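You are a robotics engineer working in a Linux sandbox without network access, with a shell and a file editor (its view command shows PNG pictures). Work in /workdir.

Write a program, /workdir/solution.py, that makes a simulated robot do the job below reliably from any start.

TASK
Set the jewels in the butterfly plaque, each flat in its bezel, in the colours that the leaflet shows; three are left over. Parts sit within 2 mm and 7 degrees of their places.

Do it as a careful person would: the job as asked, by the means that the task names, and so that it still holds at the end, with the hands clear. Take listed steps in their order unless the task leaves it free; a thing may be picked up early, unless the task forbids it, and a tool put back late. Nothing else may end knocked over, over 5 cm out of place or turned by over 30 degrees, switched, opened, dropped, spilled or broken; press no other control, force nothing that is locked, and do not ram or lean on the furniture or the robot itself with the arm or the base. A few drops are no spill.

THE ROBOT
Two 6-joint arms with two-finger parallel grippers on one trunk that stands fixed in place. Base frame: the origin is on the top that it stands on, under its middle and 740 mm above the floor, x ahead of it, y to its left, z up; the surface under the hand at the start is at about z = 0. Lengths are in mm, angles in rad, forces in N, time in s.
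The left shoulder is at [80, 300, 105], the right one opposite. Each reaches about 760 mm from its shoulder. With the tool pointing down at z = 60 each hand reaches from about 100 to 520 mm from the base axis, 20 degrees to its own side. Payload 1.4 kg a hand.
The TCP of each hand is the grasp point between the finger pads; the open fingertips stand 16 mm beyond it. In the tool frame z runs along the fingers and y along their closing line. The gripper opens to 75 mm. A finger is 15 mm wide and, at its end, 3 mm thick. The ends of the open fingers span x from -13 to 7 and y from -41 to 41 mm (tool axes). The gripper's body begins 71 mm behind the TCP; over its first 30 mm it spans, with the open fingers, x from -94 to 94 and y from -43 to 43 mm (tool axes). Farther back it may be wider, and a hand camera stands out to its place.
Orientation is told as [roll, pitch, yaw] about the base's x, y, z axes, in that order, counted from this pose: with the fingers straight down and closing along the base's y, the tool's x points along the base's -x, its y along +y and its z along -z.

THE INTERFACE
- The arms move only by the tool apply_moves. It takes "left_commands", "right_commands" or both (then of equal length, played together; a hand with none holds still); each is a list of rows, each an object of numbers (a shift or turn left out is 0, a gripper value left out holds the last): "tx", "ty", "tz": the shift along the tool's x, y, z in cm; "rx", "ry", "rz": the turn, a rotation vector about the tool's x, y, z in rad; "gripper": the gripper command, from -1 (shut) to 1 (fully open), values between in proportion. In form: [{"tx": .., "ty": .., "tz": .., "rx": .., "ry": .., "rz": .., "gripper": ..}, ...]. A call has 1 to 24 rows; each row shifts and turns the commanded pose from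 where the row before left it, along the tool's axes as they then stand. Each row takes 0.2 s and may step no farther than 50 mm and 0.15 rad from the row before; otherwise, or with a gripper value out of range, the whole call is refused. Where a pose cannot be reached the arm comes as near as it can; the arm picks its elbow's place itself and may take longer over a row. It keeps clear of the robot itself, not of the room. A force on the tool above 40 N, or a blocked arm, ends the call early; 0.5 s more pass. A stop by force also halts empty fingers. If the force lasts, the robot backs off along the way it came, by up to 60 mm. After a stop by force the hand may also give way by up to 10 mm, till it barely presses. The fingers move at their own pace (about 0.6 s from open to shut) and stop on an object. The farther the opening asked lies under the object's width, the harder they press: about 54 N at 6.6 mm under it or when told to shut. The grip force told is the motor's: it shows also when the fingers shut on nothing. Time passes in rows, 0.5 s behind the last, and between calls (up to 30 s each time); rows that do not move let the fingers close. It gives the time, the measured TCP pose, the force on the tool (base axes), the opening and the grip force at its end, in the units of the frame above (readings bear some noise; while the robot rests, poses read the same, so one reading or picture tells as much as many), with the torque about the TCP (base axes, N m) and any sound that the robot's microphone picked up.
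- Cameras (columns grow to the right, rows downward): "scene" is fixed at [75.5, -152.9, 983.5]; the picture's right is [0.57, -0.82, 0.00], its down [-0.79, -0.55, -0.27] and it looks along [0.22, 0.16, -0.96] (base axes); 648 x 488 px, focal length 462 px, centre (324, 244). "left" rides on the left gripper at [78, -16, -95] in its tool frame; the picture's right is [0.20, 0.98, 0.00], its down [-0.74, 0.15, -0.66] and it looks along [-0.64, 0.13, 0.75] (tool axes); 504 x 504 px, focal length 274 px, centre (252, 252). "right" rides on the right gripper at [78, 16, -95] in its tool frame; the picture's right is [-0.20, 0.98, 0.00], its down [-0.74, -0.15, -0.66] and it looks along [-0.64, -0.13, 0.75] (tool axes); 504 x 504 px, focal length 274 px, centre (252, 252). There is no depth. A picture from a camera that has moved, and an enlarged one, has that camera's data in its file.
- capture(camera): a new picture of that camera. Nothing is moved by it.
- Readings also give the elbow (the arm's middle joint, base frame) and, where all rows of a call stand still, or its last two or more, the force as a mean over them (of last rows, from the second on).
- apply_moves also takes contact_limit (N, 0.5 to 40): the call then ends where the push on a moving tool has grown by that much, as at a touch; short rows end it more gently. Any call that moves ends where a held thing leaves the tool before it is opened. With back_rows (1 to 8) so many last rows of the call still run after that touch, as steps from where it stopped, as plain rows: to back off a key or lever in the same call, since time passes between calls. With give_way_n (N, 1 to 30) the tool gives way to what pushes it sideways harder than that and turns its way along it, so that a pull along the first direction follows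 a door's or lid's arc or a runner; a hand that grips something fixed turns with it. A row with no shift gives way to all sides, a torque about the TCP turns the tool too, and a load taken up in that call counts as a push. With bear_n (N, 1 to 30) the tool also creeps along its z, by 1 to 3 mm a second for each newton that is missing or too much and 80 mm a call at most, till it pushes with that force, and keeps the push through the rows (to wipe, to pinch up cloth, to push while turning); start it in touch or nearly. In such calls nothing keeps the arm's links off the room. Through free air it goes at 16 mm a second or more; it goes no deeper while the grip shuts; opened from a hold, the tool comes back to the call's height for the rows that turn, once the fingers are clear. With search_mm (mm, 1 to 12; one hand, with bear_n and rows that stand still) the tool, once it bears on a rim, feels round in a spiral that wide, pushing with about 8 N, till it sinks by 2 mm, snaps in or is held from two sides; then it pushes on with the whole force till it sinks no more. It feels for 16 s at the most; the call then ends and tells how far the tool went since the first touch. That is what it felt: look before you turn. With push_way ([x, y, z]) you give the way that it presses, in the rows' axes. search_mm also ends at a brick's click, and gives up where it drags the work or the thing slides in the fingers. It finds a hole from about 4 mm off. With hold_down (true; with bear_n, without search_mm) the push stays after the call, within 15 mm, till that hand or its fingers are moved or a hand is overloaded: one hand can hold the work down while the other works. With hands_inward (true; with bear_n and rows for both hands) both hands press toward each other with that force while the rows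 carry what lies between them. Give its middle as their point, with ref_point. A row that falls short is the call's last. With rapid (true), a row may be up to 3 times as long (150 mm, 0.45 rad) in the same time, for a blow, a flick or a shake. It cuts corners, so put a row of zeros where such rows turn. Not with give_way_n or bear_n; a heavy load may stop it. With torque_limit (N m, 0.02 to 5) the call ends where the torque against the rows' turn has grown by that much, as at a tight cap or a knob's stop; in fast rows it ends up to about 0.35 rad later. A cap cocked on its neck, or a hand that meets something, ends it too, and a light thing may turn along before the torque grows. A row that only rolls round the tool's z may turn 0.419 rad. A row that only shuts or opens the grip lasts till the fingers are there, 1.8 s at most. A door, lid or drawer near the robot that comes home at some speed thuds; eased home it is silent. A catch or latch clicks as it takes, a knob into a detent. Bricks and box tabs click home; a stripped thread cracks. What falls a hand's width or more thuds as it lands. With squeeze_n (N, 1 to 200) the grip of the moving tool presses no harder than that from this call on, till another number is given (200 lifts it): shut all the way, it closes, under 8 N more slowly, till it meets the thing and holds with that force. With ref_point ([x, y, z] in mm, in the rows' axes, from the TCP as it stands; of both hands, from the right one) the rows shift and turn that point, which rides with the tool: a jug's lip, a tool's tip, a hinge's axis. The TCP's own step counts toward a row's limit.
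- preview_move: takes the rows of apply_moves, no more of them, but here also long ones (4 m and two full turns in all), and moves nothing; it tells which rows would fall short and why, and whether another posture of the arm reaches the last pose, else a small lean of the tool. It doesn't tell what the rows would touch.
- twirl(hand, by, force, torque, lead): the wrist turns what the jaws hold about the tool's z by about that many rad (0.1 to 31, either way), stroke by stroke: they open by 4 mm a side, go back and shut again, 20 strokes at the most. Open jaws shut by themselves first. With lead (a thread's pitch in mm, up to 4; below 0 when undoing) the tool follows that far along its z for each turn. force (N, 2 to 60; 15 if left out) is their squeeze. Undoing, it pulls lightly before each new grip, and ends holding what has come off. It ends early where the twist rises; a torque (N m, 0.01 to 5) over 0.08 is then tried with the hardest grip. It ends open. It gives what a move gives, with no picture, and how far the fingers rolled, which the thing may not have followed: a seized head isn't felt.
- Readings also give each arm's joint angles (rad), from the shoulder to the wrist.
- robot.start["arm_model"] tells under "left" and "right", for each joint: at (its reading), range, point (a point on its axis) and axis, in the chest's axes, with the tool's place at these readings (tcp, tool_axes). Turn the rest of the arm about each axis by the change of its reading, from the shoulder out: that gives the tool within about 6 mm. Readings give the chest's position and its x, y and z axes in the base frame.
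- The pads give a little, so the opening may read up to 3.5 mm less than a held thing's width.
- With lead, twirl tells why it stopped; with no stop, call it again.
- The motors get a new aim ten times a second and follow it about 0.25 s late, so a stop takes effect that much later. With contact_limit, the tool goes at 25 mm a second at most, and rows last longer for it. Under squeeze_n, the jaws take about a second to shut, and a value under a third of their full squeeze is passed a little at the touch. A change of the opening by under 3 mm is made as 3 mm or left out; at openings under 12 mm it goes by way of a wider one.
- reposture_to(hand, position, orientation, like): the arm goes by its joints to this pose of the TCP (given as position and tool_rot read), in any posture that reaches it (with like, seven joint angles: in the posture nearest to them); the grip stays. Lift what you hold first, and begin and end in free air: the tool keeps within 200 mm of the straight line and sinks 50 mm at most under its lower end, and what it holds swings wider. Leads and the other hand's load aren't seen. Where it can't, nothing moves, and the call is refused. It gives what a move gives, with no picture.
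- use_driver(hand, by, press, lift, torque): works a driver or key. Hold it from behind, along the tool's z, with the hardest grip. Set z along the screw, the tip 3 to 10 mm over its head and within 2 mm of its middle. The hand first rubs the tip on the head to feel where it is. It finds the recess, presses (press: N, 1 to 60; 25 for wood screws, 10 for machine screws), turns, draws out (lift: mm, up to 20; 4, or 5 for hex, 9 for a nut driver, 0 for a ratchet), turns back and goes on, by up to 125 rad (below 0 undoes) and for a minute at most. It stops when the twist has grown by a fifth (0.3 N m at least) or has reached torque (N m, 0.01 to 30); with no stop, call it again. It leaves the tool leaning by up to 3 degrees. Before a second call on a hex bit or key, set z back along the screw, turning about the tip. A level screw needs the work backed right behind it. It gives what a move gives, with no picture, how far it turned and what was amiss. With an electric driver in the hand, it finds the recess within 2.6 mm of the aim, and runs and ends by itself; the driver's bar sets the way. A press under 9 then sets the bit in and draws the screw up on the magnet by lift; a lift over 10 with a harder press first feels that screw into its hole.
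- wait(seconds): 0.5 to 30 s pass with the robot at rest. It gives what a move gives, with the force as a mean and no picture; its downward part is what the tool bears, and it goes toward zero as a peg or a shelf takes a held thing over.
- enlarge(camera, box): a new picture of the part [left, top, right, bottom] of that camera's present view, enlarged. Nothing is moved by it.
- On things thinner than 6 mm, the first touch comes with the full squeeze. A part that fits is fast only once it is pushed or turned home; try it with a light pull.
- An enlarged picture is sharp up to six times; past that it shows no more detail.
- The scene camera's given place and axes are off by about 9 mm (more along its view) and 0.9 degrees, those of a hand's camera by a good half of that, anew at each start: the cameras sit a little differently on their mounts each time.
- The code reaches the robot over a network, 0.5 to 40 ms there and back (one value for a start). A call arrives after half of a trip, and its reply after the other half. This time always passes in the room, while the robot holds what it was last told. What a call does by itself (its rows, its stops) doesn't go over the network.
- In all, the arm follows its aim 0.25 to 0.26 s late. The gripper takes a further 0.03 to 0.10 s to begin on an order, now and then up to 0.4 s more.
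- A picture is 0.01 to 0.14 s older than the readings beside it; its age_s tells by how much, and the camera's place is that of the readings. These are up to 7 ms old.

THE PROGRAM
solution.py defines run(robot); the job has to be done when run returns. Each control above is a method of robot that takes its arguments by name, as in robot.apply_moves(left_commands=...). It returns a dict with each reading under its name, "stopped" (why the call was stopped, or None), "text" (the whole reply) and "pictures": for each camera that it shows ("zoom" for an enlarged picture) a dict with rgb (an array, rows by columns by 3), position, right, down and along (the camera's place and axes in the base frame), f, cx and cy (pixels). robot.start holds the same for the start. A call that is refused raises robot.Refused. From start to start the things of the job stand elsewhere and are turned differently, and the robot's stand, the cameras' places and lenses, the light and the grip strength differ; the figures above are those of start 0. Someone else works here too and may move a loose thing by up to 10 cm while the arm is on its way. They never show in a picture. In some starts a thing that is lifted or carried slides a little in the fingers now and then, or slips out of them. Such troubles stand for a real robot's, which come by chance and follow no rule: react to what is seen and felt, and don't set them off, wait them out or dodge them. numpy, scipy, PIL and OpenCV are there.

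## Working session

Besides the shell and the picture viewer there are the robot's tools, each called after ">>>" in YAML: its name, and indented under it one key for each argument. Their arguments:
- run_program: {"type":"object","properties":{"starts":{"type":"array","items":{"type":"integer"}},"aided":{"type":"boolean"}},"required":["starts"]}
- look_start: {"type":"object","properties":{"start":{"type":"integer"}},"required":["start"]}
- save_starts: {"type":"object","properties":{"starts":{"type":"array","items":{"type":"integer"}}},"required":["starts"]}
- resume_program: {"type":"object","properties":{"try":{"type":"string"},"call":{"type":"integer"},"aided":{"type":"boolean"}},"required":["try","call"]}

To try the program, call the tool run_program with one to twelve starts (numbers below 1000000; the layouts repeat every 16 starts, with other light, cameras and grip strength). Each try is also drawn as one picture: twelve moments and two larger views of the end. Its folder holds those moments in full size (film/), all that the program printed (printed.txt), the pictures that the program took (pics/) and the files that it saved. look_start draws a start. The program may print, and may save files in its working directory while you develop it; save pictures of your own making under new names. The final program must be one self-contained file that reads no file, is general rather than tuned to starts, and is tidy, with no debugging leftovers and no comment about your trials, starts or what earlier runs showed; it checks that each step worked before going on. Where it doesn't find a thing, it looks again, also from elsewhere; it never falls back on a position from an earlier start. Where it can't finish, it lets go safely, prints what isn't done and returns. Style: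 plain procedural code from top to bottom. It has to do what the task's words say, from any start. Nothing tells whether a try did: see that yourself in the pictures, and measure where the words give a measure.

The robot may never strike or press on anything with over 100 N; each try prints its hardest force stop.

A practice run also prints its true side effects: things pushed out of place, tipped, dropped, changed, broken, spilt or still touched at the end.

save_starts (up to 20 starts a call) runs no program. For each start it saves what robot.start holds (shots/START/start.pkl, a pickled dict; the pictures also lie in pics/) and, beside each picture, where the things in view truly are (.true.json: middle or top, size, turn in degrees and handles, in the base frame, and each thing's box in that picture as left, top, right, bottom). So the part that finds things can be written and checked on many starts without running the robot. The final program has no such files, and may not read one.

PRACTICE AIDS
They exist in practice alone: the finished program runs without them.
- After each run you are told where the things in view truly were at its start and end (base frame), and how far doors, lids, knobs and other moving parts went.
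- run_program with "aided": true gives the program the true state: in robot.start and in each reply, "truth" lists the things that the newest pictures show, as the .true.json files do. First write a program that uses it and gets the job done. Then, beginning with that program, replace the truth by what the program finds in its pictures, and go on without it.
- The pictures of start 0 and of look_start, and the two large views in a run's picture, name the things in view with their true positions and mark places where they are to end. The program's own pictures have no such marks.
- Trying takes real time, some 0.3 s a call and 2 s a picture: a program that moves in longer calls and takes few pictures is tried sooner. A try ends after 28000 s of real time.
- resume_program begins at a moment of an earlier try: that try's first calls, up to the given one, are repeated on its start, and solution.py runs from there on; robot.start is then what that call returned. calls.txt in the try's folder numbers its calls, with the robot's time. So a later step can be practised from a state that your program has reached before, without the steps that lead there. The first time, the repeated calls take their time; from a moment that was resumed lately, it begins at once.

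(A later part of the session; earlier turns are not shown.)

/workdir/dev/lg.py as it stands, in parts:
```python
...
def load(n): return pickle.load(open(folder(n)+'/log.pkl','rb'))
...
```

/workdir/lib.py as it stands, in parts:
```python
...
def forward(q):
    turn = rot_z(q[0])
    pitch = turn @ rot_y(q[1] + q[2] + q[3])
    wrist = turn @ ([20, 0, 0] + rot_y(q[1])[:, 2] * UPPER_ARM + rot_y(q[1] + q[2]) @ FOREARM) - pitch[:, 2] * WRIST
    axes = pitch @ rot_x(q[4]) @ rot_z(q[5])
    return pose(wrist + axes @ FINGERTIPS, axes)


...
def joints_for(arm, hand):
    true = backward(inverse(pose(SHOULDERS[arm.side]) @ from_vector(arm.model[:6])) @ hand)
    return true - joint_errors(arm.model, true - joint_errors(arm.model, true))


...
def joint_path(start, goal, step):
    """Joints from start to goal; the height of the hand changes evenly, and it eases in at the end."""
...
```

```bash
cd /workdir/dev; python3 tr.py 9 60 330 | cut -c1-170 | grep -v identify | head -230
```

```text
61   move r [254.6  28.2  75. ] err [-2.4  1.4 -0.4] [0.2 0.  0.8] droop [-6. -8. -3.  3. -2. -1.] F [-0. -0.  0.]
63     plaque [-0.3 -1.2  0.1 -0.   0.   0. ] 
63   move r [204.4  67.4  75. ] err [ 1.5 -2.   2.3] [ 0.2  0.  -0.3] droop [ 1.  1. -8.  1. -5. -2.] F [0. 0. 0.]
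65     plaque [ 1.8  2.2  0.1  0.   0.  -0.1] 
93   move r [ 310. -300.  100.] err [1.8 2.1 0.8] [-0.3 -0.6  0.3] droop [-10.   5.  -8.   7.  12.   5.] F [ 1.  0. -0.]
96 FILL True 
96 PICK  
96 fingers 75.0 -> 75.0 
97   move r [ 258.3 -235.7   68. ] err [ 0.4  1.2 -0.1] [ 0.6  0.  -0.6] droop [-5.  4. -7.  9. -3. 10.] F [1. 0. 1.]
99     jewel marquise (np.float64(0.52), [-2.4, 0.1, 3.3, -1.2, 0.3, 1.4])
99 fingers 33.0 -> 33.4 
100   move r [ 268.6 -236.9   30.8] err [-0.7 -0.6 -0.7] [-0.1  0.7  0.2] droop [-4. -6. -3.  3. -3.  6.] F [ 0. -1.  1.]
101   move r [ 268.6 -237.1   12.8] err [ 0.7 -0.7  0.9] [-0.3 -0.1  0. ] droop [-4. -6.  1. -1.  2.  5.] F [ 0. -0.  1.]
102   move r [ 268.6 -237.1   12.8] err [-0.7 -0.6 -1.5] [-0.   0.1 -0.1] droop [-2. -7. -4.  4.  3.  5.] F [0. 1. 1.]
103   move r [ 268.6 -237.1   12.8] err [-1.6 -0.4  0.7] [-0.1  0.5  0.1] droop [ -5. -22.  -1.  -7.   3.   4.] F [-0.  0. -1.]
104   move r [ 268.6 -237.1   12.8] err [3.2 1.7 2.6] [ 0.4 -1.3  0. ] droop [-6.  3.  2.  1.  0.  4.] F [ 1. -0.  0.]
106     jewel marquise (np.float64(0.56), [0.6, 0.1, -1.3, 0.3, -0.5, -0.2])
106   move r [ 269.2 -236.9   11.6] err [-1.  -0.8 -0.1] [-0.1  0.2  0.1] droop [-5.  4. -0. -6.  3. -2.] F [-0.  0. -0.]
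107   move r [ 269.2 -236.9   11.6] err [-0.9 -0.1 -1.6] [-0.   0.4 -0.1] droop [-5. -4. -8. -4.  0.  1.] F [-0. -1.  0.]
108   move r [ 269.2 -236.9   11.6] err [0.8 0.9 1.6] [ 0.1 -0.6 -0.1] droop [-10.   6. -11.  -0.   0.  10.] F [ 1. -0. -1.]
109   move r [ 269.2 -236.9   11.6] err [-0.7 -0.6 -1.6] [ 0.   0.5 -0.1] droop [ -5.  -2. -13.   1.  -6.   7.] F [-1. -0. -0.]
111     jewel marquise (np.float64(0.55), [-0.2, -0.8, -0.0, -0.1, -0.1, 0.1])
111   move r [ 269.2 -237.7   11.6] err [ 1.3 -0.1  1.1] [-0.1 -0.5  0. ] droop [ -4.   3. -10.   5.  -1.   6.] F [ 0.  0. -1.]
112   move r [ 269.2 -237.7   11.6] err [1.  0.1 0.5] [ 0.1 -0.4  0. ] droop [ -4.  22. -13.  14.  -1.   4.] F [-1. -0.  0.]
114     jewel marquise (np.float64(0.54), [-0.1, 0.3, -0.3, 0.2, 0.1, -0.0])
114 fingers 0 -> 16.1 
115   move r [ 269.2 -238.2   25.7] err [-1.  -1.8 -1.7] [-0.2  1.2 -0.1] droop [ 3.  2. -6.  5.  4. -1.] F [ 0. -0. -1.]
116     held [-0.2 -0.4 -4.9 -0.5 -0.4  0.1]
117     jewel marquise (np.float64(0.46), [-0.2, -0.4, 0.6, -0.5, -0.4, 0.1])
117 SET_IN_BEZEL  
117   move r [ 268.2 -240.    68. ] err [-0.2 -1.1 -1. ] [ 0.   0.1 -0.1] droop [  7.   1. -10.   7.   2.  -4.] F [-1. -0. -1.]
118   move r [203.4  64.1  68. ] err [-1.5  2.4  1. ] [-0.1  0.2  0.2] droop [ 2. -9. 10. -5. -1. -2.] F [-0. -2. -0.]
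120     plaque [ 0.9 -0.  -0.1 -0.  -0.   0.1] 
120     held [-0.1 -0.3 -5.1 -0.4 -0.1  0. ]
121     jewel marquise (np.float64(0.51), [0.0, 0.0, -0.2, 0.1, 0.4, -0.1])
121   move r [203.4  63.1  43. ] err [ 0.1  0.4 -1.4] [-0.1  0.1 -0.3] droop [  4. -16.  11.  -4.  -2.  11.] F [2. 1. 0.]
122   move r [203.4  63.1  31.5] err [-0.1 -1.1 -0.9] [-0.2 -0.3  0.6] droop [ -2. -12.   6.  -2.   5.   2.] F [-1. -1. -0.]
123   move r [203.4  63.1  31.5] err [-0.5 -0.4 -0.6] [ 0.   0.1 -0.2] droop [ -2.  -7. -14.   7.   2.   5.] F [-2. -2. -1.]
125     plaque [ 0.7  0.7 -0.   0.   0.  -0.2] 
125     held [-0.2 -0.3 -5.  -0.5 -0.1  0. ]
126     jewel marquise (np.float64(0.56), [-0.1, 0.0, 0.1, -0.0, 0.0, -0.0])
126     off [-2.4 -0.2  5.9 -0.1  0.2  0.2] [2.5 5.8 5.9]
126   move r [204.2  63.6  31.5] err [1.2 3.4 3.7] [ 0.7 -0.3 -0. ] droop [-2.  1.  1.  0. -4.  7.] F [ 0. -2. -0.]
127   move r [204.2  63.6  31.5] err [ 1.3  1.1 -0.9] [ 0.2 -0.2 -0. ] droop [-0. -5.  2.  9. -2.  3.] F [0. 1. 1.]
128   move r [204.2  63.6  31.5] err [-1.3 -2.7 -1.6] [-0.6  0.4  0.1] droop [  0. -25.  -1.   1.  -4.  -3.] F [ 1.  2. -0.]
129   move r [204.2  63.6  31.5] err [-0.2  0.3  2.8] [ 0.4 -0.3 -0.2] droop [ -4. -11. -20.   4.   1.   6.] F [-0. -1. -0.]
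131     plaque [-0.2  0.   0.6  0.1  0.1  0. ] 
131     off [ 0.5 -0.5  8.6  0.3 -0.2 -0.4] [0.8 8.5 8.6]
131   move r [203.4  64.3  23.5] err [3.  6.1 6.1] [ 1.3 -0.8 -0.1] droop [ -4. -11. -20.   4.   1.   6.] F [-0. -0. -0.]
133     plaque [-0.4 -0.5 -0.3  0.1 -0.   0.1] 
133     held [-0.2 -0.3 -5.1 -0.5 -0.1  0. ]
134     jewel marquise (np.float64(0.57), [0.0, -0.0, -0.0, -0.1, -0.0, -0.0])
134     off [ 4.5  5.6  5.   1.4 -0.9 -0.3] [7.3 4.7 5.4]
134   move r [202.8  64.4  22.7] err [3.3 5.6 6.8] [ 1.3 -0.8 -0. ] droop [ -4. -11. -20.   4.   1.   6.] F [1. 1. 2.]
136     plaque [-0.4 -0.6 -0.1  0.   0.1  0.2] 
136     held [-0.1 -0.3 -5.1 -0.4 -0.1  0. ]
137     jewel marquise (np.float64(0.57), [0.0, 0.0, -0.0, 0.1, -0.0, 0.0])
137     off [ 4.2  5.2  4.6  1.3 -0.9 -0.1] [6.8 4.3 4.9]
137   move r [202.7  64.4  23. ] err [2.5 4.6 6.5] [ 1.1 -0.7 -0. ] droop [ -4. -11. -20.   4.   1.   6.] F [-0.  0.  1.]
139     plaque [-0.2 -0.5 -0.1 -0.   0.   0.1] 
139     held [-0.2 -0.3 -5.1 -0.5 -0.   0. ]
140     jewel marquise (np.float64(0.56), [-0.0, -0.0, 0.0, -0.0, 0.1, -0.0])
140     off [ 3.1  4.6  4.6  1.1 -0.6  0. ] [5.5 4.3 4.9]
140   move r [202.8  64.2  31.4] err [1.6 3.8 6.3] [ 0.7 -0.4  0.1] droop [-5.  8.  4. -7.  3.  3.] F [-1. -2. -1.]
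141   move r [202.8  64.2  31.4] err [ 0.1  0.7 -3. ] [-0.1  0.1  0. ] droop [-5. -4.  3. -1.  0.  1.] F [ 0.  0. -0.]
142   move r [202.8  64.2  31.4] err [ 0.2 -0.7 -1. ] [-0.1  0.  -0.1] droop [-3. -4. -6.  3.  3.  2.] F [ 1.  0. -0.]
144     plaque [ 0.5  0.2  0.6  0.1  0.  -0.1] 
144     held [-0.1 -0.3 -5.1 -0.5 -0.1 -0. ]
145     jewel marquise (np.float64(0.54), [0.0, -0.0, -0.0, -0.0, -0.1, -0.0])
145     off [-0.7  0.1  4.7 -0.1  0.1  0.1] [0.7 4.7 4.7]
145   move r [203.6  63.7  23.6] err [0.8 0.5 3.5] [0.1 0.  0. ] droop [-3. -4. -6.  3.  3.  2.] F [0. 1. 0.]
147     plaque [ 0.5  0.8 -0.5  0.  -0.  -0.1] 
147     held [-0.  -0.3 -5.2 -0.4 -0.2  0. ]
148     jewel marquise (np.float64(0.59), [0.1, 0.0, -0.1, 0.1, -0.1, 0.0])
148     off [ 0.1  0.5  2.6  0.2 -0.1  0.1] [0.5 2.5 2.6]
148   move r [204.1  63.8  22.7] err [1.2 0.  2.4] [ 0.1  0.  -0.1] droop [-3. -4. -6.  3.  3.  2.] F [1. 2. 3.]
150     plaque [ 0.6  0.7 -0.4 -0.   0.  -0.2] 
150     held [-0.  -0.4 -5.2 -0.6 -0.2  0. ]
151     jewel marquise (np.float64(0.55), [0.0, -0.1, -0.0, -0.2, 0.0, -0.0])
151     off [ 1.   0.1  0.3 -0.2  0.  -0.1] [1.  0.3 0.4]
151 fingers 26 -> 25.9 
152   move r [204.8  63.5  40.1] err [2.2 2.3 3.3] [ 0.3 -0.1 -0. ] droop [ 2. -9. 15. -8.  1. -4.] F [0. 1. 0.]
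154     plaque [ 0.5  0.4  0.2 -0.  -0.  -0. ] 
155     jewel marquise (np.float64(0.61), [0.3, -0.4, -0.2, -0.3, 0.3, -0.1])
155     off [ 0.3 -0.4 -0.2 -0.3  0.3 -0.1] [ 0.5 -0.3 -0.1]
155 FILL True 
155 PICK  
155 fingers 75.0 -> 74.8 
156   move r [207.1  65.9  68. ] err [-0.5 -1.3 -1.7] [-0.2  0.2  0.1] droop [ 6. -9.  8. -6. -2. -9.] F [0. 0. 0.]
157   move r [ 196. -164.   68.] err [1.6 2.4 1.2] [-0.1 -0.5 -0. ] droop [ -5. -13.  17.  -5.   6.   1.] F [ 1.  1. -0.]
159     jewel oblong (np.float64(0.56), [0.4, 0.0, 0.7, 0.7, 0.0, -1.1])
159 fingers 34.0 -> 34.8 
160   move r [ 200.2 -167.    28.2] err [-3.3 -2.2 -2.9] [-0.   0.2  0.1] droop [-4. -4. -3.  3.  4. -2.] F [-1.  1.  0.]
161   move r [ 200.2 -167.    28.2] err [-1.9 -0.6 -0.1] [-0.3  0.4 -0. ] droop [-11.  -5.  -3.  -4.   4.   5.] F [-1. -1. -1.]
162   move r [ 200.2 -167.    10.2] err [3.4 0.5 0.7] [ 0.1 -0.3 -0.5] droop [-3. -9.  4. -2.  5.  6.] F [-0.  0.  1.]
163   move r [ 200.2 -167.    10.2] err [-1.2  0.5  0.6] [ 0.4 -0.1  0.2] droop [-6.  1. -1.  3.  0.  5.] F [1. 1. 1.]
164   move r [ 200.2 -167.    10.2] err [-1.5 -1.8 -3.2] [-0.4  0.6 -0. ] droop [  1. -10. -23.  13.  -3.  -4.] F [ 1.  0. -1.]
165   move r [ 200.2 -167.    10.2] err [3.6 3.  6.1] [ 0.5 -1.1  0. ] droop [-7.  4. -4. -0.  5.  4.] F [ 1. -0.  0.]
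167     jewel oblong (np.float64(0.62), [-1.5, 1.4, -0.5, -0.2, 0.4, 0.1])
167   move r [ 198.8 -165.5    9.6] err [ 0.5  1.6 -1.2] [0.2 0.2 0.1] droop [-8. -4. -3.  6. -1.  4.] F [ 0. -0.  1.]
168   move r [ 198.8 -165.5    9.6] err [ 0.3 -0.7  1. ] [-0.1 -0.2 -0.1] droop [-4.  1. -2.  2.  4.  5.] F [1. 1. 1.]
169   move r [ 198.8 -165.5    9.6] err [-0.  -0.3 -2.3] [-0.3  0.5 -0.2] droop [  4. -14.  -2.   8.  -0.   5.] F [-1. -0.  0.]
170   move r [ 198.8 -165.5    9.6] err [0.9 1.1 1.5] [ 0.4 -0.4  0.1] droop [ 3. -5.  3. 11. -4.  4.] F [1. 0. 1.]
172     jewel oblong (np.float64(0.66), [-0.2, 0.3, -0.2, -0.1, 0.1, 0.1])
172   move r [ 198.6 -165.2    9.4] err [-1.4 -1.  -1.7] [-0.4  0.4  0.3] droop [  0. -14.   0.   9.  -2.  -5.] F [-0. -0. -1.]
173   move r [ 198.6 -165.2    9.4] err [-0.1  1.2  2.1] [ 0.3 -0.5 -0. ] droop [-11.  -1.  -1.   4.   5.   4.] F [1. 0. 0.]
174   move r [ 198.6 -165.2    9.4] err [-0.8 -1.  -1.7] [-0.3  0.4 -0.1] droop [-8. -9. -9.  6.  3.  4.] F [-0.  0. -0.]
175   move r [ 198.6 -165.2    9.4] err [0.9 0.8 1.6] [ 0.3 -0.2 -0. ] droop [-5. -3. -3.  2. -2.  2.] F [ 0.  1. -1.]
177     jewel oblong (np.float64(0.67), [0.7, -0.2, 0.2, 0.1, -0.1, -0.2])
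177   move r [ 199.3 -165.5    9.6] err [-0.6  0.2 -1. ] [-0.2  0.   0.3] droop [-17.  -7.  -7.   7.   5.   4.] F [-1.  1.  0.]
178   move r [ 199.3 -165.5    9.6] err [ 0.5 -0.9  0.4] [ 0.1  0.1 -0.4] droop [-8. -6. -4.  3.  0.  2.] F [-2.  0. -0.]
180     jewel oblong (np.float64(0.67), [-0.0, -0.4, -0.5, -0.2, -0.0, -0.1])
180 fingers 0 -> 17.1 
181   move r [ 200.9 -166.2   26.2] err [1.1 0.  2.1] [ 0.4 -0.4 -0.2] droop [-1.  5. -3.  0. -0. -1.] F [ 0.  0. -1.]
182     held [-1.4 -0.5 -7.  -2.   0.5  0.1]
183     jewel oblong (np.float64(0.61), [-1.4, -0.5, -1.5, -2.0, 0.5, 0.1])
183 SET_IN_BEZEL  
183   move r [ 201.9 -166.2   68. ] err [-0.4  0.2  0.3] [ 0.1 -0.1 -0.1] droop [-5.  9. -5.  1.  1.  5.] F [-0. -0. -1.]
184   move r [254.3  68.9  68. ] err [ 1.4 -0.3 -3.5] [-0.3  0.1  0.1] droop [-2. -1. -3.  3.  3.  2.] F [-1. -1. -1.]
186     plaque [-0.3 -0.7 -0.7 -0.  -0.1  0.1] 
186     held [-1.5 -0.5 -6.9 -2.   0.5  0. ]
187     jewel oblong (np.float64(0.71), [-0.1, 0.0, 0.1, 0.1, -0.0, -0.0])
187   move r [253.6  69.1  44.3] err [0.1 0.5 0.9] [-0.1  0.3 -0. ] droop [-1. -9.  9. -7. -1.  1.] F [ 2.  1. -0.]
188   move r [253.6  69.1  32.8] err [-1.  -0.1 -2. ] [-0.2 -0.   0. ] droop [ -4. -20.   3.  -2.   4.   3.] F [0. 0. 1.]
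189   move r [253.6  69.1  32.8] err [-0.2 -0.  -0.2] [ 0. -0.  0.] droop [ -5. -13.  -2.   2.   4.   4.] F [ 0. -0. -1.]
191     plaque [-0.4  0.   0.3  0.  -0.   0. ] 
191     held [-1.5 -0.5 -6.9 -1.9  0.6  0. ]
192     jewel oblong (np.float64(0.72), [-0.0, 0.0, 0.0, 0.0, 0.1, -0.0])
192     off [-1.  -0.4  5.2 -0.   0.1  0.1] [1.1 5.2 5.3]
192   move r [254.4  69.3  33.7] err [1.7 1.1 3.1] [ 0.3 -0.3 -0.1] droop [-2.  4.  7. -1.  6.  4.] F [-1. -1. -0.]
193   move r [254.4  69.3  33.7] err [-1.6  0.1 -1.6] [-0.3  0.2  0.2] droop [-8. -4.  7. -7.  4.  4.] F [ 1. -0.  0.]
194   move r [254.4  69.3  33.7] err [ 0.2 -0.9 -1.5] [-0.2  0.2 -0.1] droop [ -4. -16.   6.  -9.  -0.   3.] F [ 0.  2. -0.]
195   move r [254.4  69.3  33.7] err [0.8 0.4 0.7] [ 0.2 -0.2 -0.1] droop [ -2. -12.  -2.  -2.   1.   5.] F [-0.  0. -0.]
197     plaque [ 0.3  0.5  0.1  0.1 -0.1 -0.1] 
197     off [ 0.2  1.3  7.4  0.3 -0.1  0.1] [1.3 7.3 7.4]
197   move r [254.9  68.6  33.5] err [0.6 1.  0.3] [ 0.3 -0.1  0.1] droop [-1. -9. -1.  8. -3.  1.] F [-1. -0. -0.]
198   move r [254.9  68.6  33.5] err [-1.1 -1.2  0.4] [-0.3  0.   0.2] droop [-6.  2. -2.  1.  1. -2.] F [ 1. -0.  1.]
199   move r [254.9  68.6  33.5] err [-0.4 -0.4 -0.8] [-0.3  0.1 -0.2] droop [-8. -5.  1. -5. 10.  7.] F [-1. -1.  0.]
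201     plaque [-0.   0.4 -0.7  0.  -0.  -0.1] 
201     off [-0.5 -0.8  6.7 -0.3  0.  -0.2] [1.  6.6 6.7]
201   move r [254.8  68.9  24.2] err [0.6 0.2 3. ] [ 0.1  0.3 -0.1] droop [-8. -5.  1. -5. 10.  7.] F [-1.  0.  3.]
203     plaque [ 0.2  0.6 -0.6  0.   0.1 -0.1] 
203     held [-1.4 -0.5 -6.9 -2.   0.5 -0. ]
204     jewel oblong (np.float64(0.72), [0.1, -0.0, -0.1, -0.0, -0.1, -0.0])
204     off [ 0.2  0.4  1.  -0.   0.2 -0.2] [0.5 0.9 1. ]
204 fingers 27 -> 27.1 
205   move r [256.2  70.7  42.4] err [ 1.6  1.4 -0.3] [ 0.4  0.3 -0.2] droop [ -1. -14.   7.  -3.   1.   3.] F [-0.  0. -1.]
207     plaque [ 0.3  0.5  0.4 -0.   0.  -0.1] 
208     jewel oblong (np.float64(0.76), [0.2, 0.4, 1.1, -0.1, -0.1, -0.1])
208     off [ 0.2  0.4  1.1 -0.1 -0.1 -0.1] [0.5 1.  1.1]
208 FILL True 
208 PICK  
208 fingers 75.0 -> 75.0 
209   move r [257.7  72.1  68. ] err [-0.5 -0.   3.6] [ 0.  -0.2  0.1] droop [ -7. -10.  16. -13.  11.   2.] F [2. 2. 1.]
210   move r [ 310. -300.  100.] err [-1.5  1.1 -2. ] [ 0.3 -0.4 -0.3] droop [-6.  1. -3. 12.  6.  7.] F [ 1. -0.  1.]
211   move l [326.5 282.4  68. ] err [-2.  -1.8 -3.3] [-0.8  1.   0.2] droop [-1. -4. -2. -2.  4.  2.] F [-1.  0.  0.]
213     jewel round (np.float64(0.51), [0.5, -0.0, -1.0, 0.8, -0.4, -0.2])
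213 fingers 36.6 -> 37.0 
214   move l [324.3 279.5  26.5] err [ 1.4 -0.2  0.8] [ 0.  -0.2  0.2] droop [-1. -5.  2. -3.  4. -2.] F [ 0.  0. -1.]
215   move l [324.3 279.6   8.5] err [-1.3 -1.   0.5] [ 0.1 -0.2 -0.3] droop [ 7.  4. -5. -0.  1. -2.] F [-0. -0. -0.]
216   move l [324.3 279.6   8.5] err [-1.6  0.5 -1. ] [0.1 0.4 0.1] droop [ 6.  1. -8. -5. -0. -4.] F [-1. -0. -1.]
217   move l [324.3 279.6   8.5] err [2.7 0.2 1.1] [-0.1 -0.4  0.1] droop [ 2. -6. -0. -3.  0. -3.] F [ 0. -0. -0.]
218   move l [324.3 279.6   8.5] err [ 1.8 -0.3  2.4] [-0.1 -0.6 -0.1] droop [ 3.  5.  3. -0.  2. -1.] F [ 0. -0.  0.]
220     jewel round (np.float64(0.62), [1.0, 0.1, -0.9, -0.1, 0.5, 0.2])
220   move l [325.3 279.5   7.6] err [-3.4  0.3 -1. ] [0.  0.6 0.1] droop [  2.   6.  -5. -10.   3.  -3.] F [-1. -0.  0.]
221   move l [325.3 279.5   7.6] err [ 1.   0.2 -1.5] [-0.   0.2 -0. ] droop [-1. -4.  1. -9.  7.  2.] F [-0.  0. -0.]
222   move l [325.3 279.5   7.6] err [ 1.8 -0.6  1.2] [-0.1 -0.4 -0.1] droop [ 2. -2. 12. -5. 11.  5.] F [0. 0. 0.]
223   move l [325.3 279.5   7.6] err [-2.5  0.5 -0.4] [0.1 0.2 0.2] droop [ 1. 20.  2. -4.  4. -1.] F [ 1. -1.  0.]
225     jewel round (np.float64(0.63), [0.0, 0.7, -0.0, 0.2, 0.1, 0.0])
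225   move l [325.5 280.2   7.6] err [-4.1 -0.2 -6.1] [0.2 1.6 0. ] droop [  5.  -2.  -2. -10.   1.  -7.] F [-1. -1.  1.]
226   move l [325.5 280.2   7.6] err [2.4 0.4 2.4] [-0.1 -0.7 -0.3] droop [ 3.  5.  1. -5.  1.  2.] F [ 0. -0. -1.]
227   move l [325.5 280.2   7.6] err [-0.4 -0.1 -0.2] [ 0.  -0.1  0.2] droop [ 4.  9. -6.  4. -2. -3.] F [-1.  0.  1.]
229     jewel round (np.float64(0.64), [0.2, -0.3, -0.1, -0.1, -0.0, 0.0])
229 fingers 0 -> 19.6 
230   move l [323.8 280.   20.2] err [-0.4  0.4 -1.4] [0.  0.3 0.2] droop [-0.  4. -7.  5.  0. -4.] F [ 1.  0. -1.]
231     held [  1.4   0.4  -3.5   0.9   0.2 -11.8]
232     jewel round (np.float64(0.65), [1.3, 0.7, 2.0, 0.8, 0.3, -0.5])
232 SET_IN_BEZEL  
232   move l [323.4 280.4  68. ] err [-0.9  0.3 -1.2] [0.  0.1 0.1] droop [ -2.   6. -14.   9.   1.  -4.] F [-1. -0. -1.]
233   move l [289.4  72.3  68. ] err [-0.9 -0.3  0.7] [-0.1  0.4 -0.4] droop [-1.  1. -6. -1.  3.  2.] F [-1.  1.  0.]
235     plaque [-0.1 -0.3 -0.1  0.   0.  -0.2] 
235     held [  1.4   0.5  -3.6   0.9   0.1 -11.6]
236     jewel round (np.float64(0.54), [0.1, 0.0, -0.1, 0.0, -0.0, 0.1])
236   move l [289.1  72.3  41.5] err [ 0.9 -0.8  1.2] [-0.1 -0.2 -0.1] droop [-1.  1. -1. -2.  4.  3.] F [ 0. -0.  1.]
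237   move l [289.1  72.3  30. ] err [-0.9 -0.  -2.3] [ 0.2  0.2 -0.2] droop [ 3. -3. -5.  2. -0.  3.] F [-0.  1.  0.]
238   move l [289.1  72.3  30. ] err [-0.8  1.2 -1. ] [0.  0.4 0.3] droop [ -1. -12.  -9.  -3.   3.  -2.] F [-1.  0. -0.]
239   move l [289.1  72.3  30. ] err [ 1.  -2.1  4.1] [-0.2 -1.   0. ] droop [  3.   3.  -8.   4.   0. -13.] F [ 0.  0. -0.]
240   move l [289.1  72.3  30. ] err [ 0.7 -0.2  0.7] [ 0.1 -0.1 -0.5] droop [ 5.  2.  1. -0. -5. -3.] F [-1.  2.  0.]
242     plaque [ 0.   0.4 -0.1  0.   0.1 -0.1] 
242     held [  1.4   0.4  -3.5   0.7   0.2 -11.7]
243     jewel round (np.float64(0.59), [-0.0, -0.0, 0.1, -0.2, 0.0, -0.1])
243     off [-0.1 -0.4  7.4 -0.2 -0.1 -0.6] [0.5 7.4 7.5]
243   move l [289.8  72.3  21.4] err [ 0.4 -0.1  2.8] [-0.2 -0.2 -0.2] droop [ 5.  2.  1. -0. -5. -3.] F [ 0. -0.  4.]
245     plaque [ 0.3  0.7 -0.3  0.1 -0.   0.1] 
245     held [  1.4   0.4  -3.5   0.7   0.2 -11.7]
246     jewel round (np.float64(0.52), [0.0, 0.0, 0.0, -0.0, 0.1, 0.0])
246     off [-0.5 -0.3  1.  -0.1  0.  -0.4] [0.6 0.9 1. ]
246 fingers 29.6 -> 29.7 
247   move l [289.4  72.9  38.8] err [-0.5  1.7 -1.7] [0.  0.2 0.2] droop [ 0.  3. -8.  5. -1. -2.] F [-0.  0. -0.]
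249     plaque [-0.3  0.4  0.3  0.  -0.   0.1] 
250     jewel round (np.float64(0.6), [-0.5, -0.3, 1.1, 0.1, -0.2, -0.3])
250     off [-0.5 -0.3  1.1  0.1 -0.2 -0.3] [0.6 1.1 1.1]
250 FILL True 
250 PICK  
250 fingers 75.0 -> 74.8 
251   move l [288.8  74.4  68. ] err [ 0.4 -0.8  0.7] [ 0.   0.  -0.1] droop [ 4. -0. -2.  1. -1. -2.] F [ 0. -0. -0.]
252   move l [285.6 407.7 100. ] err [-1.  -0.9 -1.2] [ 0.2 -0.4 -0. ] droop [  7.  12. -18.  13.  -5.  -5.] F [ 1. -1.  1.]
253   move r [ 262.6 -167.3   68. ] err [-0.8 -0.6  1. ] [ 0.2  0.5 -0.1] droop [-2. -1.  3.  1. -0.  4.] F [ 2. -0.  0.]
255     jewel hexagon (np.float64(0.67), [0.6, -0.1, -0.7, -0.1, -0.1, -0.0])
255 fingers 37.6 -> 38.9 
256   move r [ 262.5 -167.3   27.7] err [-0.7  0.5 -3.3] [-0.2  0.7  0.4] droop [ -6. -18.   3.   5.   0.   3.] F [-1.  0.  1.]
257   move r [ 262.5 -167.3   27.7] err [-0.2 -0.4  1.4] [ 0.  -0.3 -0.2] droop [ -5. -10.   3.   0.   4.   4.] F [ 0.  1. -0.]
258   move r [ 262.5 -167.3    9.7] err [-0.2  0.3  1.1] [-0.1  0.1 -0.1] droop [-7. -9.  7. -6.  7. 17.] F [1. 1. 1.]
259   move r [ 262.5 -167.3    9.7] err [-0.8 -0.2 -0.8] [0.1 0.2 0.4] droop [ -7. -10.   4.  -5.   2.   8.] F [-0. -0.  1.]
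261     jewel hexagon (np.float64(0.78), [-0.2, 0.1, -1.0, -0.3, 0.8, -0.4])
261 fingers 0 -> 20.7 
262   move r [ 261.8 -167.9   23.2] err [0.8 0.7 0.8] [ 0.3 -0.6 -0. ] droop [-5. -1. -1.  3. -1.  5.] F [-1. -0. -2.]
263     held [-0.3 -0.3 -6.  -0.7 14.4  0. ]
264     jewel hexagon (np.float64(0.8), [1.2, -0.3, 0.6, -0.7, 0.6, -0.0])
264 SET_IN_BEZEL  
264   move r [ 262.7 -167.2   68. ] err [-0.8 -1.1  0. ] [-0.1  0.1  0.2] droop [-0.  2. -2. -0. -0. -4.] F [-0.  0. -1.]
265   move r [255.1 168.   68. ] err [-0.5  2.8 -1.9] [ 0.1 -0.  -0.4] droop [ -2. -18.  26.  -9.  -1.   6.] F [-1. -3. -0.]
267     plaque [-1.7 -0.8  0.2  0.   0.1 -0. ] 
267     held [-0.7 -0.3 -5.6 -0.8 14.4  0. ]
268     jewel hexagon (np.float64(0.65), [-0.5, 0.0, 0.3, -0.1, 0.0, -0.0])
268   move r [254.3 170.   44. ] err [-0.2 -0.7 -0.5] [-0.1  0.5  0.4] droop [ -4. -27.  41. -23.   2.   0.] F [0. 2. 0.]
269   move r [254.3 170.   32.5] err [-0.3 -1.5 -0.4] [-0.   0.  -0.2] droop [ -2. -18.  24. -16.   3.   4.] F [0. 4. 0.]
270   move r [254.3 170.   32.5] err [-1.4  0.2  0.7] [ 0.2 -0.2  0. ] droop [-5. -7. 15. -7. -1.  8.] F [-1. -3. -1.]
271   move r [254.3 170.   32.5] err [ 1.5  0.4 -0.5] [ 0.1 -0.1 -0.1] droop [  1. -12.  22.  -8.  -7.   5.] F [-1. -1. -0.]
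272   move r [254.3 170.   32.5] err [-0.6 -0.9 -0.2] [0.1 0.5 0.2] droop [  0. -41.  50. -25.  -7.  -2.] F [ 0. -1. -1.]
```

View /workdir/runs/009_start3/film.png

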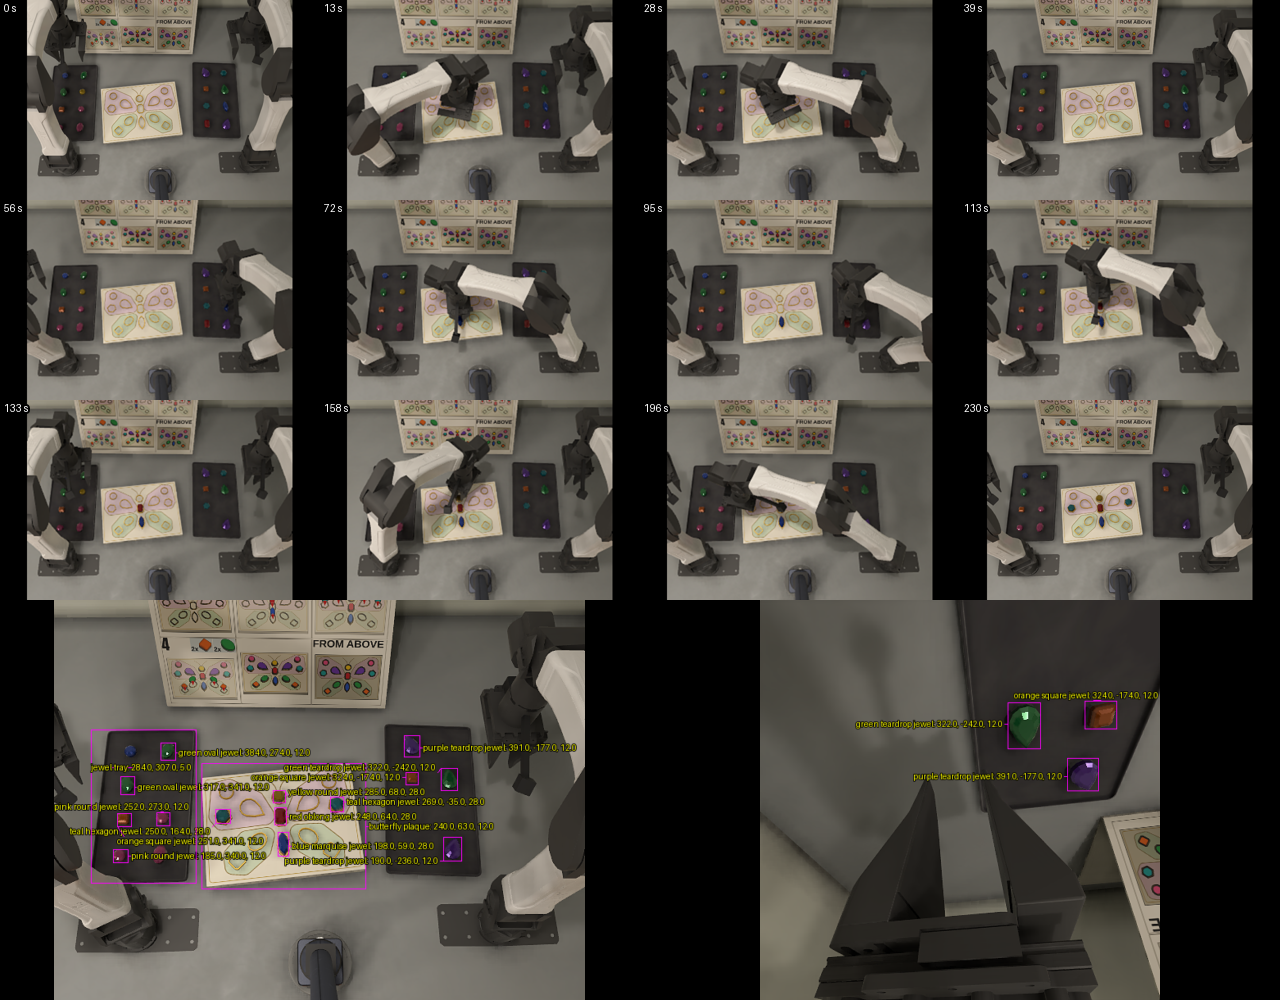

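```bash
cd /workdir
cd dev; cat > a6.py <<'E'
from lg import *
runs=[int(a) for a in sys.argv[1:]]
R=[]
for n in runs:
  for e in load(n):
    if e['kind']=='move' and 'after' in e:
        A,B=e['args'][0],e['after'][0]
        R.append((A['side'],A['joints'],B['joints'],A['command'],B['command'],e['call'],n))
for side in('left','right'):
    S=[r for r in R if r[0]==side]
    q0,q1,c0,c1=(np.array([r[k] for r in S])*1000 for k in(1,2,3,4))
    im=np.full((2*330,3*500,3),255,np.uint8)
    for j in range(6):
        ox,oy=j%3*500+250,j//3*330+165
        cv2.line(im,(ox-240,oy),(ox+240,oy),(0,0,0));cv2.line(im,(ox,oy-160),(ox,oy+160),(0,0,0))
        for v in(-20,-10,10,20):cv2.line(im,(ox-240,oy-v*5),(ox+240,oy-v*5),(200,200,200))
        for k in range(len(S)):
            d=q1[k,j]-q0[k,j];x=np.arcsinh(d/2)*35;col=cv2.applyColorMap(np.uint8([[np.clip((q1[k,1]+200)/1400*255,0,255)]]),cv2.COLORMAP_JET)[0,0].tolist()
            cv2.circle(im,(int(ox+x),int(oy-(c1-q1)[k,j]*5)),3,col,-1)
    cv2.imwrite(f'../tmp/{side}.png',im)
E
python3 a6.py 9
```

```text
(no output)
```

View /workdir/tmp/right.png

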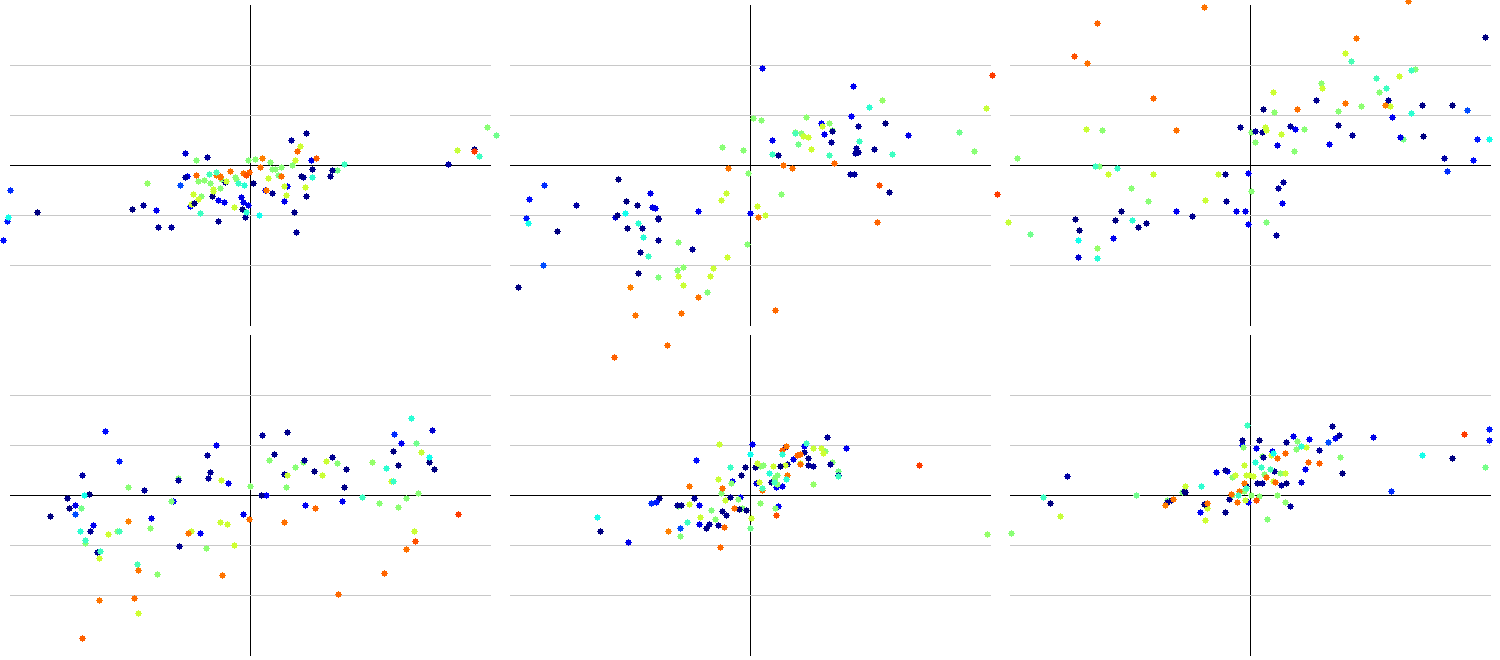

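```bash
cd /workdir/dev; cat > a7.py <<'E'
from lg import *
from scipy.optimize import least_squares
R=[]
for n in [int(a) for a in sys.argv[1:]]:
  for e in load(n):
    if e['kind']=='move' and 'after' in e:
        A,B=e['args'][0],e['after'][0]
        path=[A['joints']]+joint_path(A['joints'],joints_for(SimpleNamespace(**A),e['args'][1]),30)
        J=np.array([(forward(B['joints']+d)[:3,3]-forward(B['joints'])[:3,3])*1e3 for d in np.eye(6)*1e-3]).T
        R.append(((n,A['side']),A['joints'],B['joints'],A['command'],B['command'],path[max(len(path)-3,0)],J,e['args'][1][2,3]<25 and e['args'][1][2,3]>20))
def sim(x,out=False):
    F0,give,gain,gl,k1,k2=x[:6]/1000,x[6:12]/1000,x[12],x[13],x[14],x[15];D={};res=[]
    for key,q0,q1,c0,c1,pb,J,touch in R:
        d=D.get(key,np.zeros(6));F=F0*np.array([1,1+k1*np.sin(q1[1]),1,1,1,1])
        dr=lambda s,m:s+(np.sign(m)*F-s)*(1-np.exp(-abs(m)/give))
        lag=c1-q1-d;pred=dr(np.clip(c0-q0-d,-F,F),q1-pb)
        if not touch:
            res.append(np.r_[J@(lag-pred),(lag-pred)*60])
            D[key]=d+(gl if abs(q1-q0).max()>.15 else gain)*(lag-dr(np.clip(lag,-F,F),q1-pb))
    res=np.array(res)
    return res if out else res.ravel()
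x0=np.r_[5,9,8.5,5.5,7,6,3,1.5,2,2.5,2.3,3,.5,.5,.3,0]
for g in(0.1,.2,.35,.5,.7,1): x=x0.copy();x[12:14]=g;print(g,sim(x,1)[:,:3].std(0))
r=least_squares(sim,x0,bounds=([0]*6+[.3]*6+[0,0,-1,-1],[30]*6+[20]*6+[1.2,1.2,3,1]));print(r.x,sim(r.x,1)[:,:3].std(0))
E
python3 a7.py 9
```

```text
0.1 [1.55 1.2  2.27]
0.2 [1.57 1.23 2.32]
0.35 [1.59 1.28 2.4 ]
0.5 [1.61 1.33 2.51]
0.7 [1.65 1.4  2.68]
1 [1.73 1.52 2.94]
[4.96 6.87 8.2  5.03 5.44 6.95 7.27 1.41 0.84 5.45 2.7  1.31 0.   0.17 1.62 0.  ] [1.36 1.15 2.06]
```

```bash
cd /workdir/dev; cat >> a7.py <<'E'
res=sim(r.x,1);S=[x for x in R if not x[-1]]
np.set_printoptions(precision=1)
for k in range(30,75):
    key,q0,q1,c0,c1,pb,J,_=S[k];print(k,'res',res[k,:3],'dq',((q1-q0)*1000).round().astype(int),'dc',((c1-c0)*1000).round().astype(int),'lead',((c1-q1)*1000).round().astype(int))
E
python3 a7.py 9 | tail -45; python3 - <<'E'
import sys;sys.path.insert(0,'/workdir/dev')
from lg import *
L=load(9)
for e in L:
    if e['kind']=='apply_moves' and 101<=e['call']<=104: print(e['kw'],{k:v for k,v in e['r'].items() if 'right' in k and ('pos' in k or 'rot' in k or 'joint' in k)})
E
```

```text
30 res [3.3 4.8 7.3] dq [  2 -13   1  -9  -3  -7] dc [  0 -20 -18 -17  -3  -6] lead [ -2 -23 -11  -1  -3   1]
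31 res [ 0.7 -0.3 -5.7] dq [  2  -2 -30  40  -1  -1] dc [  1  -8 -39  32  -5  -7] lead [-1  3 -5 -2  2  3]
32 res [ 0.7 -0.7 -0.7] dq [ -1  10  24 -17   2   0] dc [ -3  14  40 -22   2  -3] lead [-3  8 12 -7  3  1]
33 res [-0.4  0.3  1.2] dq [-1 -8  3  3 -2 -1] dc [  0 -31  -6  16  -5  -2] lead [ -2 -16   3   6   0   0]
34 res [-1.6 -1.1 -1.8] dq [ -2  -6 -68  69   1   2] dc [ -2 -34 -71  78   5   2] lead [ -3 -21   7  -3   6   0]
35 res [-1.1  0.5 -0.2] dq [  0  -8 -74  87   2   1] dc [  3 -12 -81  90  -1  -4] lead [  1 -21   0  -1   4  -5]
36 res [-2.4 -1.9 -1.5] dq [-436 -747  838  -99  -13  324] dc [-446 -751  863  -99  -18  336] lead [-10 -25  26   0  -1   7]
37 res [ 1.  -0.6 -0.8] dq [ -28   48  142 -174   -1   14] dc [ -30   71  131 -176   -3   12] lead [-9  8  6 -3 -3  4]
38 res [ 2.4  0.2 -0.2] dq [  3  10 -19  15  -2  -6] dc [  3   9 -37  19  -2 -10] lead [-10   7 -12   2  -3   1]
39 res [-0.9  0.1 -1. ] dq [-21  22  52 -96   9  13] dc [ -19   18   77 -105   24   24] lead [-8  3 13 -7 11 12]
40 res [ 0.  -0.3  0.5] dq [ 10 -14  12   1   5   3] dc [ 17 -27   8   8   1   1] lead [ -1 -11   8   0   7  10]
41 res [4.8 3.  4.6] dq [-6 20  2 -3 -3  2] dc [ -8  33 -20   5 -16  -6] lead [ -3   2 -14   8  -6   2]
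42 res [1.9 0.8 1. ] dq [ 10 -25 -24  16  -7  -9] dc [ 10 -35 -23  13  -3 -12] lead [ -2  -8 -13   5  -2  -1]
43 res [-0.1 -0.9 -0.4] dq [  4  22  19 -20  10  -3] dc [  4  38  37 -24  18  -4] lead [-3  8  6  1  6 -2]
44 res [-0.1  0.2  0.7] dq [ -1 -14   1  10  -8  -1] dc [ -2 -32   1  17 -16   0] lead [ -3 -11   6   7  -2  -1]
45 res [-1.3  0.6  0.7] dq [-3 20  0 -8  6  1] dc [  2  29   1 -12  14   4] lead [ 2 -2  7  3  6  2]
46 res [-3.1 -2.6 -0.2] dq [  5 -23  -1   3  -1   0] dc [ 10 -38   0  12 -11   1] lead [  6 -17   8  12  -4   2]
47 res [-0.6 -0.   0.8] dq [ 3 18  3  1 -2  3] dc [ 2 33  3  0 -4 -2] lead [ 5 -2  8 12 -6 -2]
48 res [-0.1 -1.5  0.1] dq [  5 -21  -1   2  -1 -11] dc [ -6 -32 -11  -2   4 -10] lead [ -6 -13  -2   8  -1  -2]
49 res [3.7 1.9 2.3] dq [-9 21  2 -3  3  7] dc [-16  37  -1  -8   9  18] lead [-12   3  -5   3   6   9]
50 res [1.7 0.4 1.5] dq [  1 -14  -5   2   1   1] dc [  8 -32 -11   3  -2  -1] lead [ -6 -15 -10   4   3   8]
51 res [3.4 0.3 1.9] dq [ 4 10  2 -3 -5 -2] dc [-4 30  9 -2 -8 -4] lead [-13   5  -4   4  -1   5]
52 res [ 1.2 -0.2  1.5] dq [-14  -5  -1   4   5   2] dc [-13 -26  -5   7  12   1] lead [-13 -17  -7   7   6   5]
53 res [0.9 1.  0.6] dq [ -3 -34 -46  70   0   0] dc [  0 -30 -52  70   1  -4] lead [ -6  -7 -11   6   6   2]
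54 res [0.9 0.8 0.4] dq [   4  -42 -131  170    0   -6] dc [   8  -38 -132  171    0   -7] lead [ -2  -3 -13   6   5   1]
55 res [-0.9  0.8  0.5] dq [ 378  853 -992  135    6 -226] dc [ 383  868 -991  137   10 -231] lead [  3  11 -11   8   9  -4]
56 res [-0.2  0.1  0.2] dq [  4   6  71 -74   4  -3] dc [  5  -3 101 -96   1  -4] lead [  4   3  18 -13   6  -5]
57 res [1.1 0.4 4.2] dq [  3   0  56 -58  -5  -3] dc [  1 -11  50 -53 -14  -1] lead [ 1 -8 12 -8 -2 -3]
58 res [ 0.6 -1.1  2.1] dq [-2 -3 -3  3  2  2] dc [ -9 -15 -22  14  10   9] lead [ -5 -21  -7   4   6   4]
59 res [-1.7 -1.3 -5.2] dq [ -3  -2 -16   8  -2   0] dc [ -2  12 -10   8  -5  -1] lead [-5 -7 -2  4  3  4]
60 res [ 1.1 -0.6 -0.9] dq [ 5  8  8 -1  1  0] dc [  5  23  25 -11   4   0] lead [-5  8 15 -6  6  4]
61 res [ 1.6 -0.2  2.6] dq [-5 -1  1 -1  1  0] dc [ -9 -28   1  -5  -3   0] lead [ -8 -19  15 -10   2   4]
62 res [-0.1  1.8  3.2] dq [ 1 -6  1 -5 -2 -1] dc [  6 -12  -7  -2  -5  -1] lead [ -3 -24   7  -7  -1   4]
63 res [-0.1 -1.2  2.5] dq [-1  1  1 -2  0  1] dc [-2 15  2  8 -3  0] lead [ -3 -10   8   3  -5   3]
64 res [ 0.9 -0.8 -3. ] dq [ 2 -1  2  9 -4  0] dc [ 1  3  1 13 -4 -4] lead [-4 -6  6  7 -4 -1]
65 res [0.6 0.6 0.4] dq [-1  4 -2 -2  0 -6] dc [ -5  16 -10 -14  11  -3] lead [-8  6 -2 -5  6  2]
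66 res [-0.5 -0.1  1.9] dq [ -5  -3 -57  57   8   1] dc [ -5 -30 -79  73   9  -1] lead [ -6 -22  -2   3   8   8]
67 res [-0.3  0.1 -1.2] dq [   2   -8 -106  111   -2    0] dc [  2  -8 -97 101   0  -2] lead [ -6 -22   7  -7  10   6]
68 res [-2.  -2.7  0.9] dq [-1035  -591   660   -42   -14   942] dc [-1040  -579   658   -28   -26   949] lead [-11 -11   5   7  -1  13]
69 res [1.4 0.2 0.6] dq [-482  106   44 -124  -32   80] dc [-492  114   49 -135  -29   84] lead [-6  8  6 -8 -3  8]
70 res [-0.1  0.6 -0.2] dq [ -17   13  129 -165   32   15] dc [ -23   16  133 -167   47   16] lead [-6  7 11 -9 11  4]
71 res [ 1.4  2.4 -0.5] dq [  4  17  57 -72 -14 -13] dc [ 20  25  49 -69 -31 -26] lead [ 9 16  3 -6 -6 -8]
72 res [2.7 1.1 0.5] dq [ 7 11 -6  5 -2  0] dc [  8   8 -25  11  -3  -1] lead [ 11  13 -16   0  -7  -9]
73 res [1.7 0.1 1.5] dq [  1  -1 -10  -3  -2  -2] dc [ -3 -22  -3  -8  -1  -1] lead [ 6 -8 -9 -6 -7 -9]
74 res [-1.6  0.4 -0.9] dq [-2 -9  5  0  0  0] dc [-6 -7 24  2  4  4] lead [ 3 -7 10 -3 -3 -5]
{'right_commands': [{'tx': -0.4626115223584833, 'ty': -0.4505994628901931, 'tz': 2.307605234177988, 'rx': 0.03347526075716204, 'ry': 0.022008478399904902, 'rz': -0.027704913594183426}, {'tx': -0.30488142684228026, 'ty': -0.15096085889298722, 'tz': 1.3889525210366371, 'rx': 0.012551445491903502, 'ry': 0.0013904774500531133, 'rz': -0.013829971279480081}, {'tx': -0.08320304527790938, 'ty': -0.0490565399520797, 'tz': 0.4631366762609829, 'rx': 0.004176714224634983, 'ry': 0.0004895800663363113, 'rz': -0.004596711098111411}]} {'right_position': [253.3, -236.5, 45.5], 'right_tool_rot': [0.0, -0.009, 0.078], 'right_joint angles': [0.276, -0.054, 0.0, 2.197, 0.99, 1.573, 0.197], "right joints allow a turn about the tool's z of": [1.92, -2.443]}
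{'right_commands': [{'tx': -0.035358332535324166, 'ty': 0.06521299312128762, 'tz': 0.8444251410520309, 'rx': -0.025444656766685534, 'ry': -0.0054445828220889905, 'rz': 0.010744587591926577}, {'tx': -0.009291726951661871, 'ty': -0.01862003858579442, 'tz': 0.6411978505222848, 'rx': -0.008996234709950812, 'ry': -0.006092482396621335, 'rz': 0.0018788461474668456}, {'tx': 0.0023370285782618795, 'ty': -0.005916132601481649, 'tz': 0.2137263006363682, 'rx': -0.0029400336487238076, 'ry': -0.0020550462900485863, 'rz': 0.0004278601931303537}]} {'right_position': [254.6, -237.0, 29.3], 'right_tool_rot': [0.019, -0.026, 0.075], 'right_joint angles': [0.262, -0.045, 0.0, 2.255, 0.902, 1.557, 0.187], "right joints allow a turn about the tool's z of": [1.92, -2.443]}
{'right_commands': [{'tx': 0.05984843047734785, 'ty': 0.07757141684908078, 'tz': 0.09214140319298139, 'rx': -0.004794207623533593, 'ry': 0.0011225257068752845, 'rz': 0.0017147327300650092}]} {'right_position': [253.3, -236.9, 26.9], 'right_tool_rot': [0.023, -0.023, 0.073], 'right_joint angles': [0.26, -0.044, 0.0, 2.265, 0.894, 1.552, 0.187], "right joints allow a turn about the tool's z of": [1.92, -2.443]}
{'right_commands': [{'tx': -0.4695688292967759, 'ty': 0.23244422096069145, 'tz': -0.7257860308164951, 'rx': -0.004404471351681015, 'ry': -0.021180938500031284, 'rz': -0.006446033013489994}]} {'right_position': [252.5, -236.6, 29.0], 'right_tool_rot': [0.022, -0.017, 0.077], 'right_joint angles': [0.262, -0.044, 0.0, 2.258, 0.908, 1.552, 0.185], "right joints allow a turn about the tool's z of": [1.92, -2.443]}
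```

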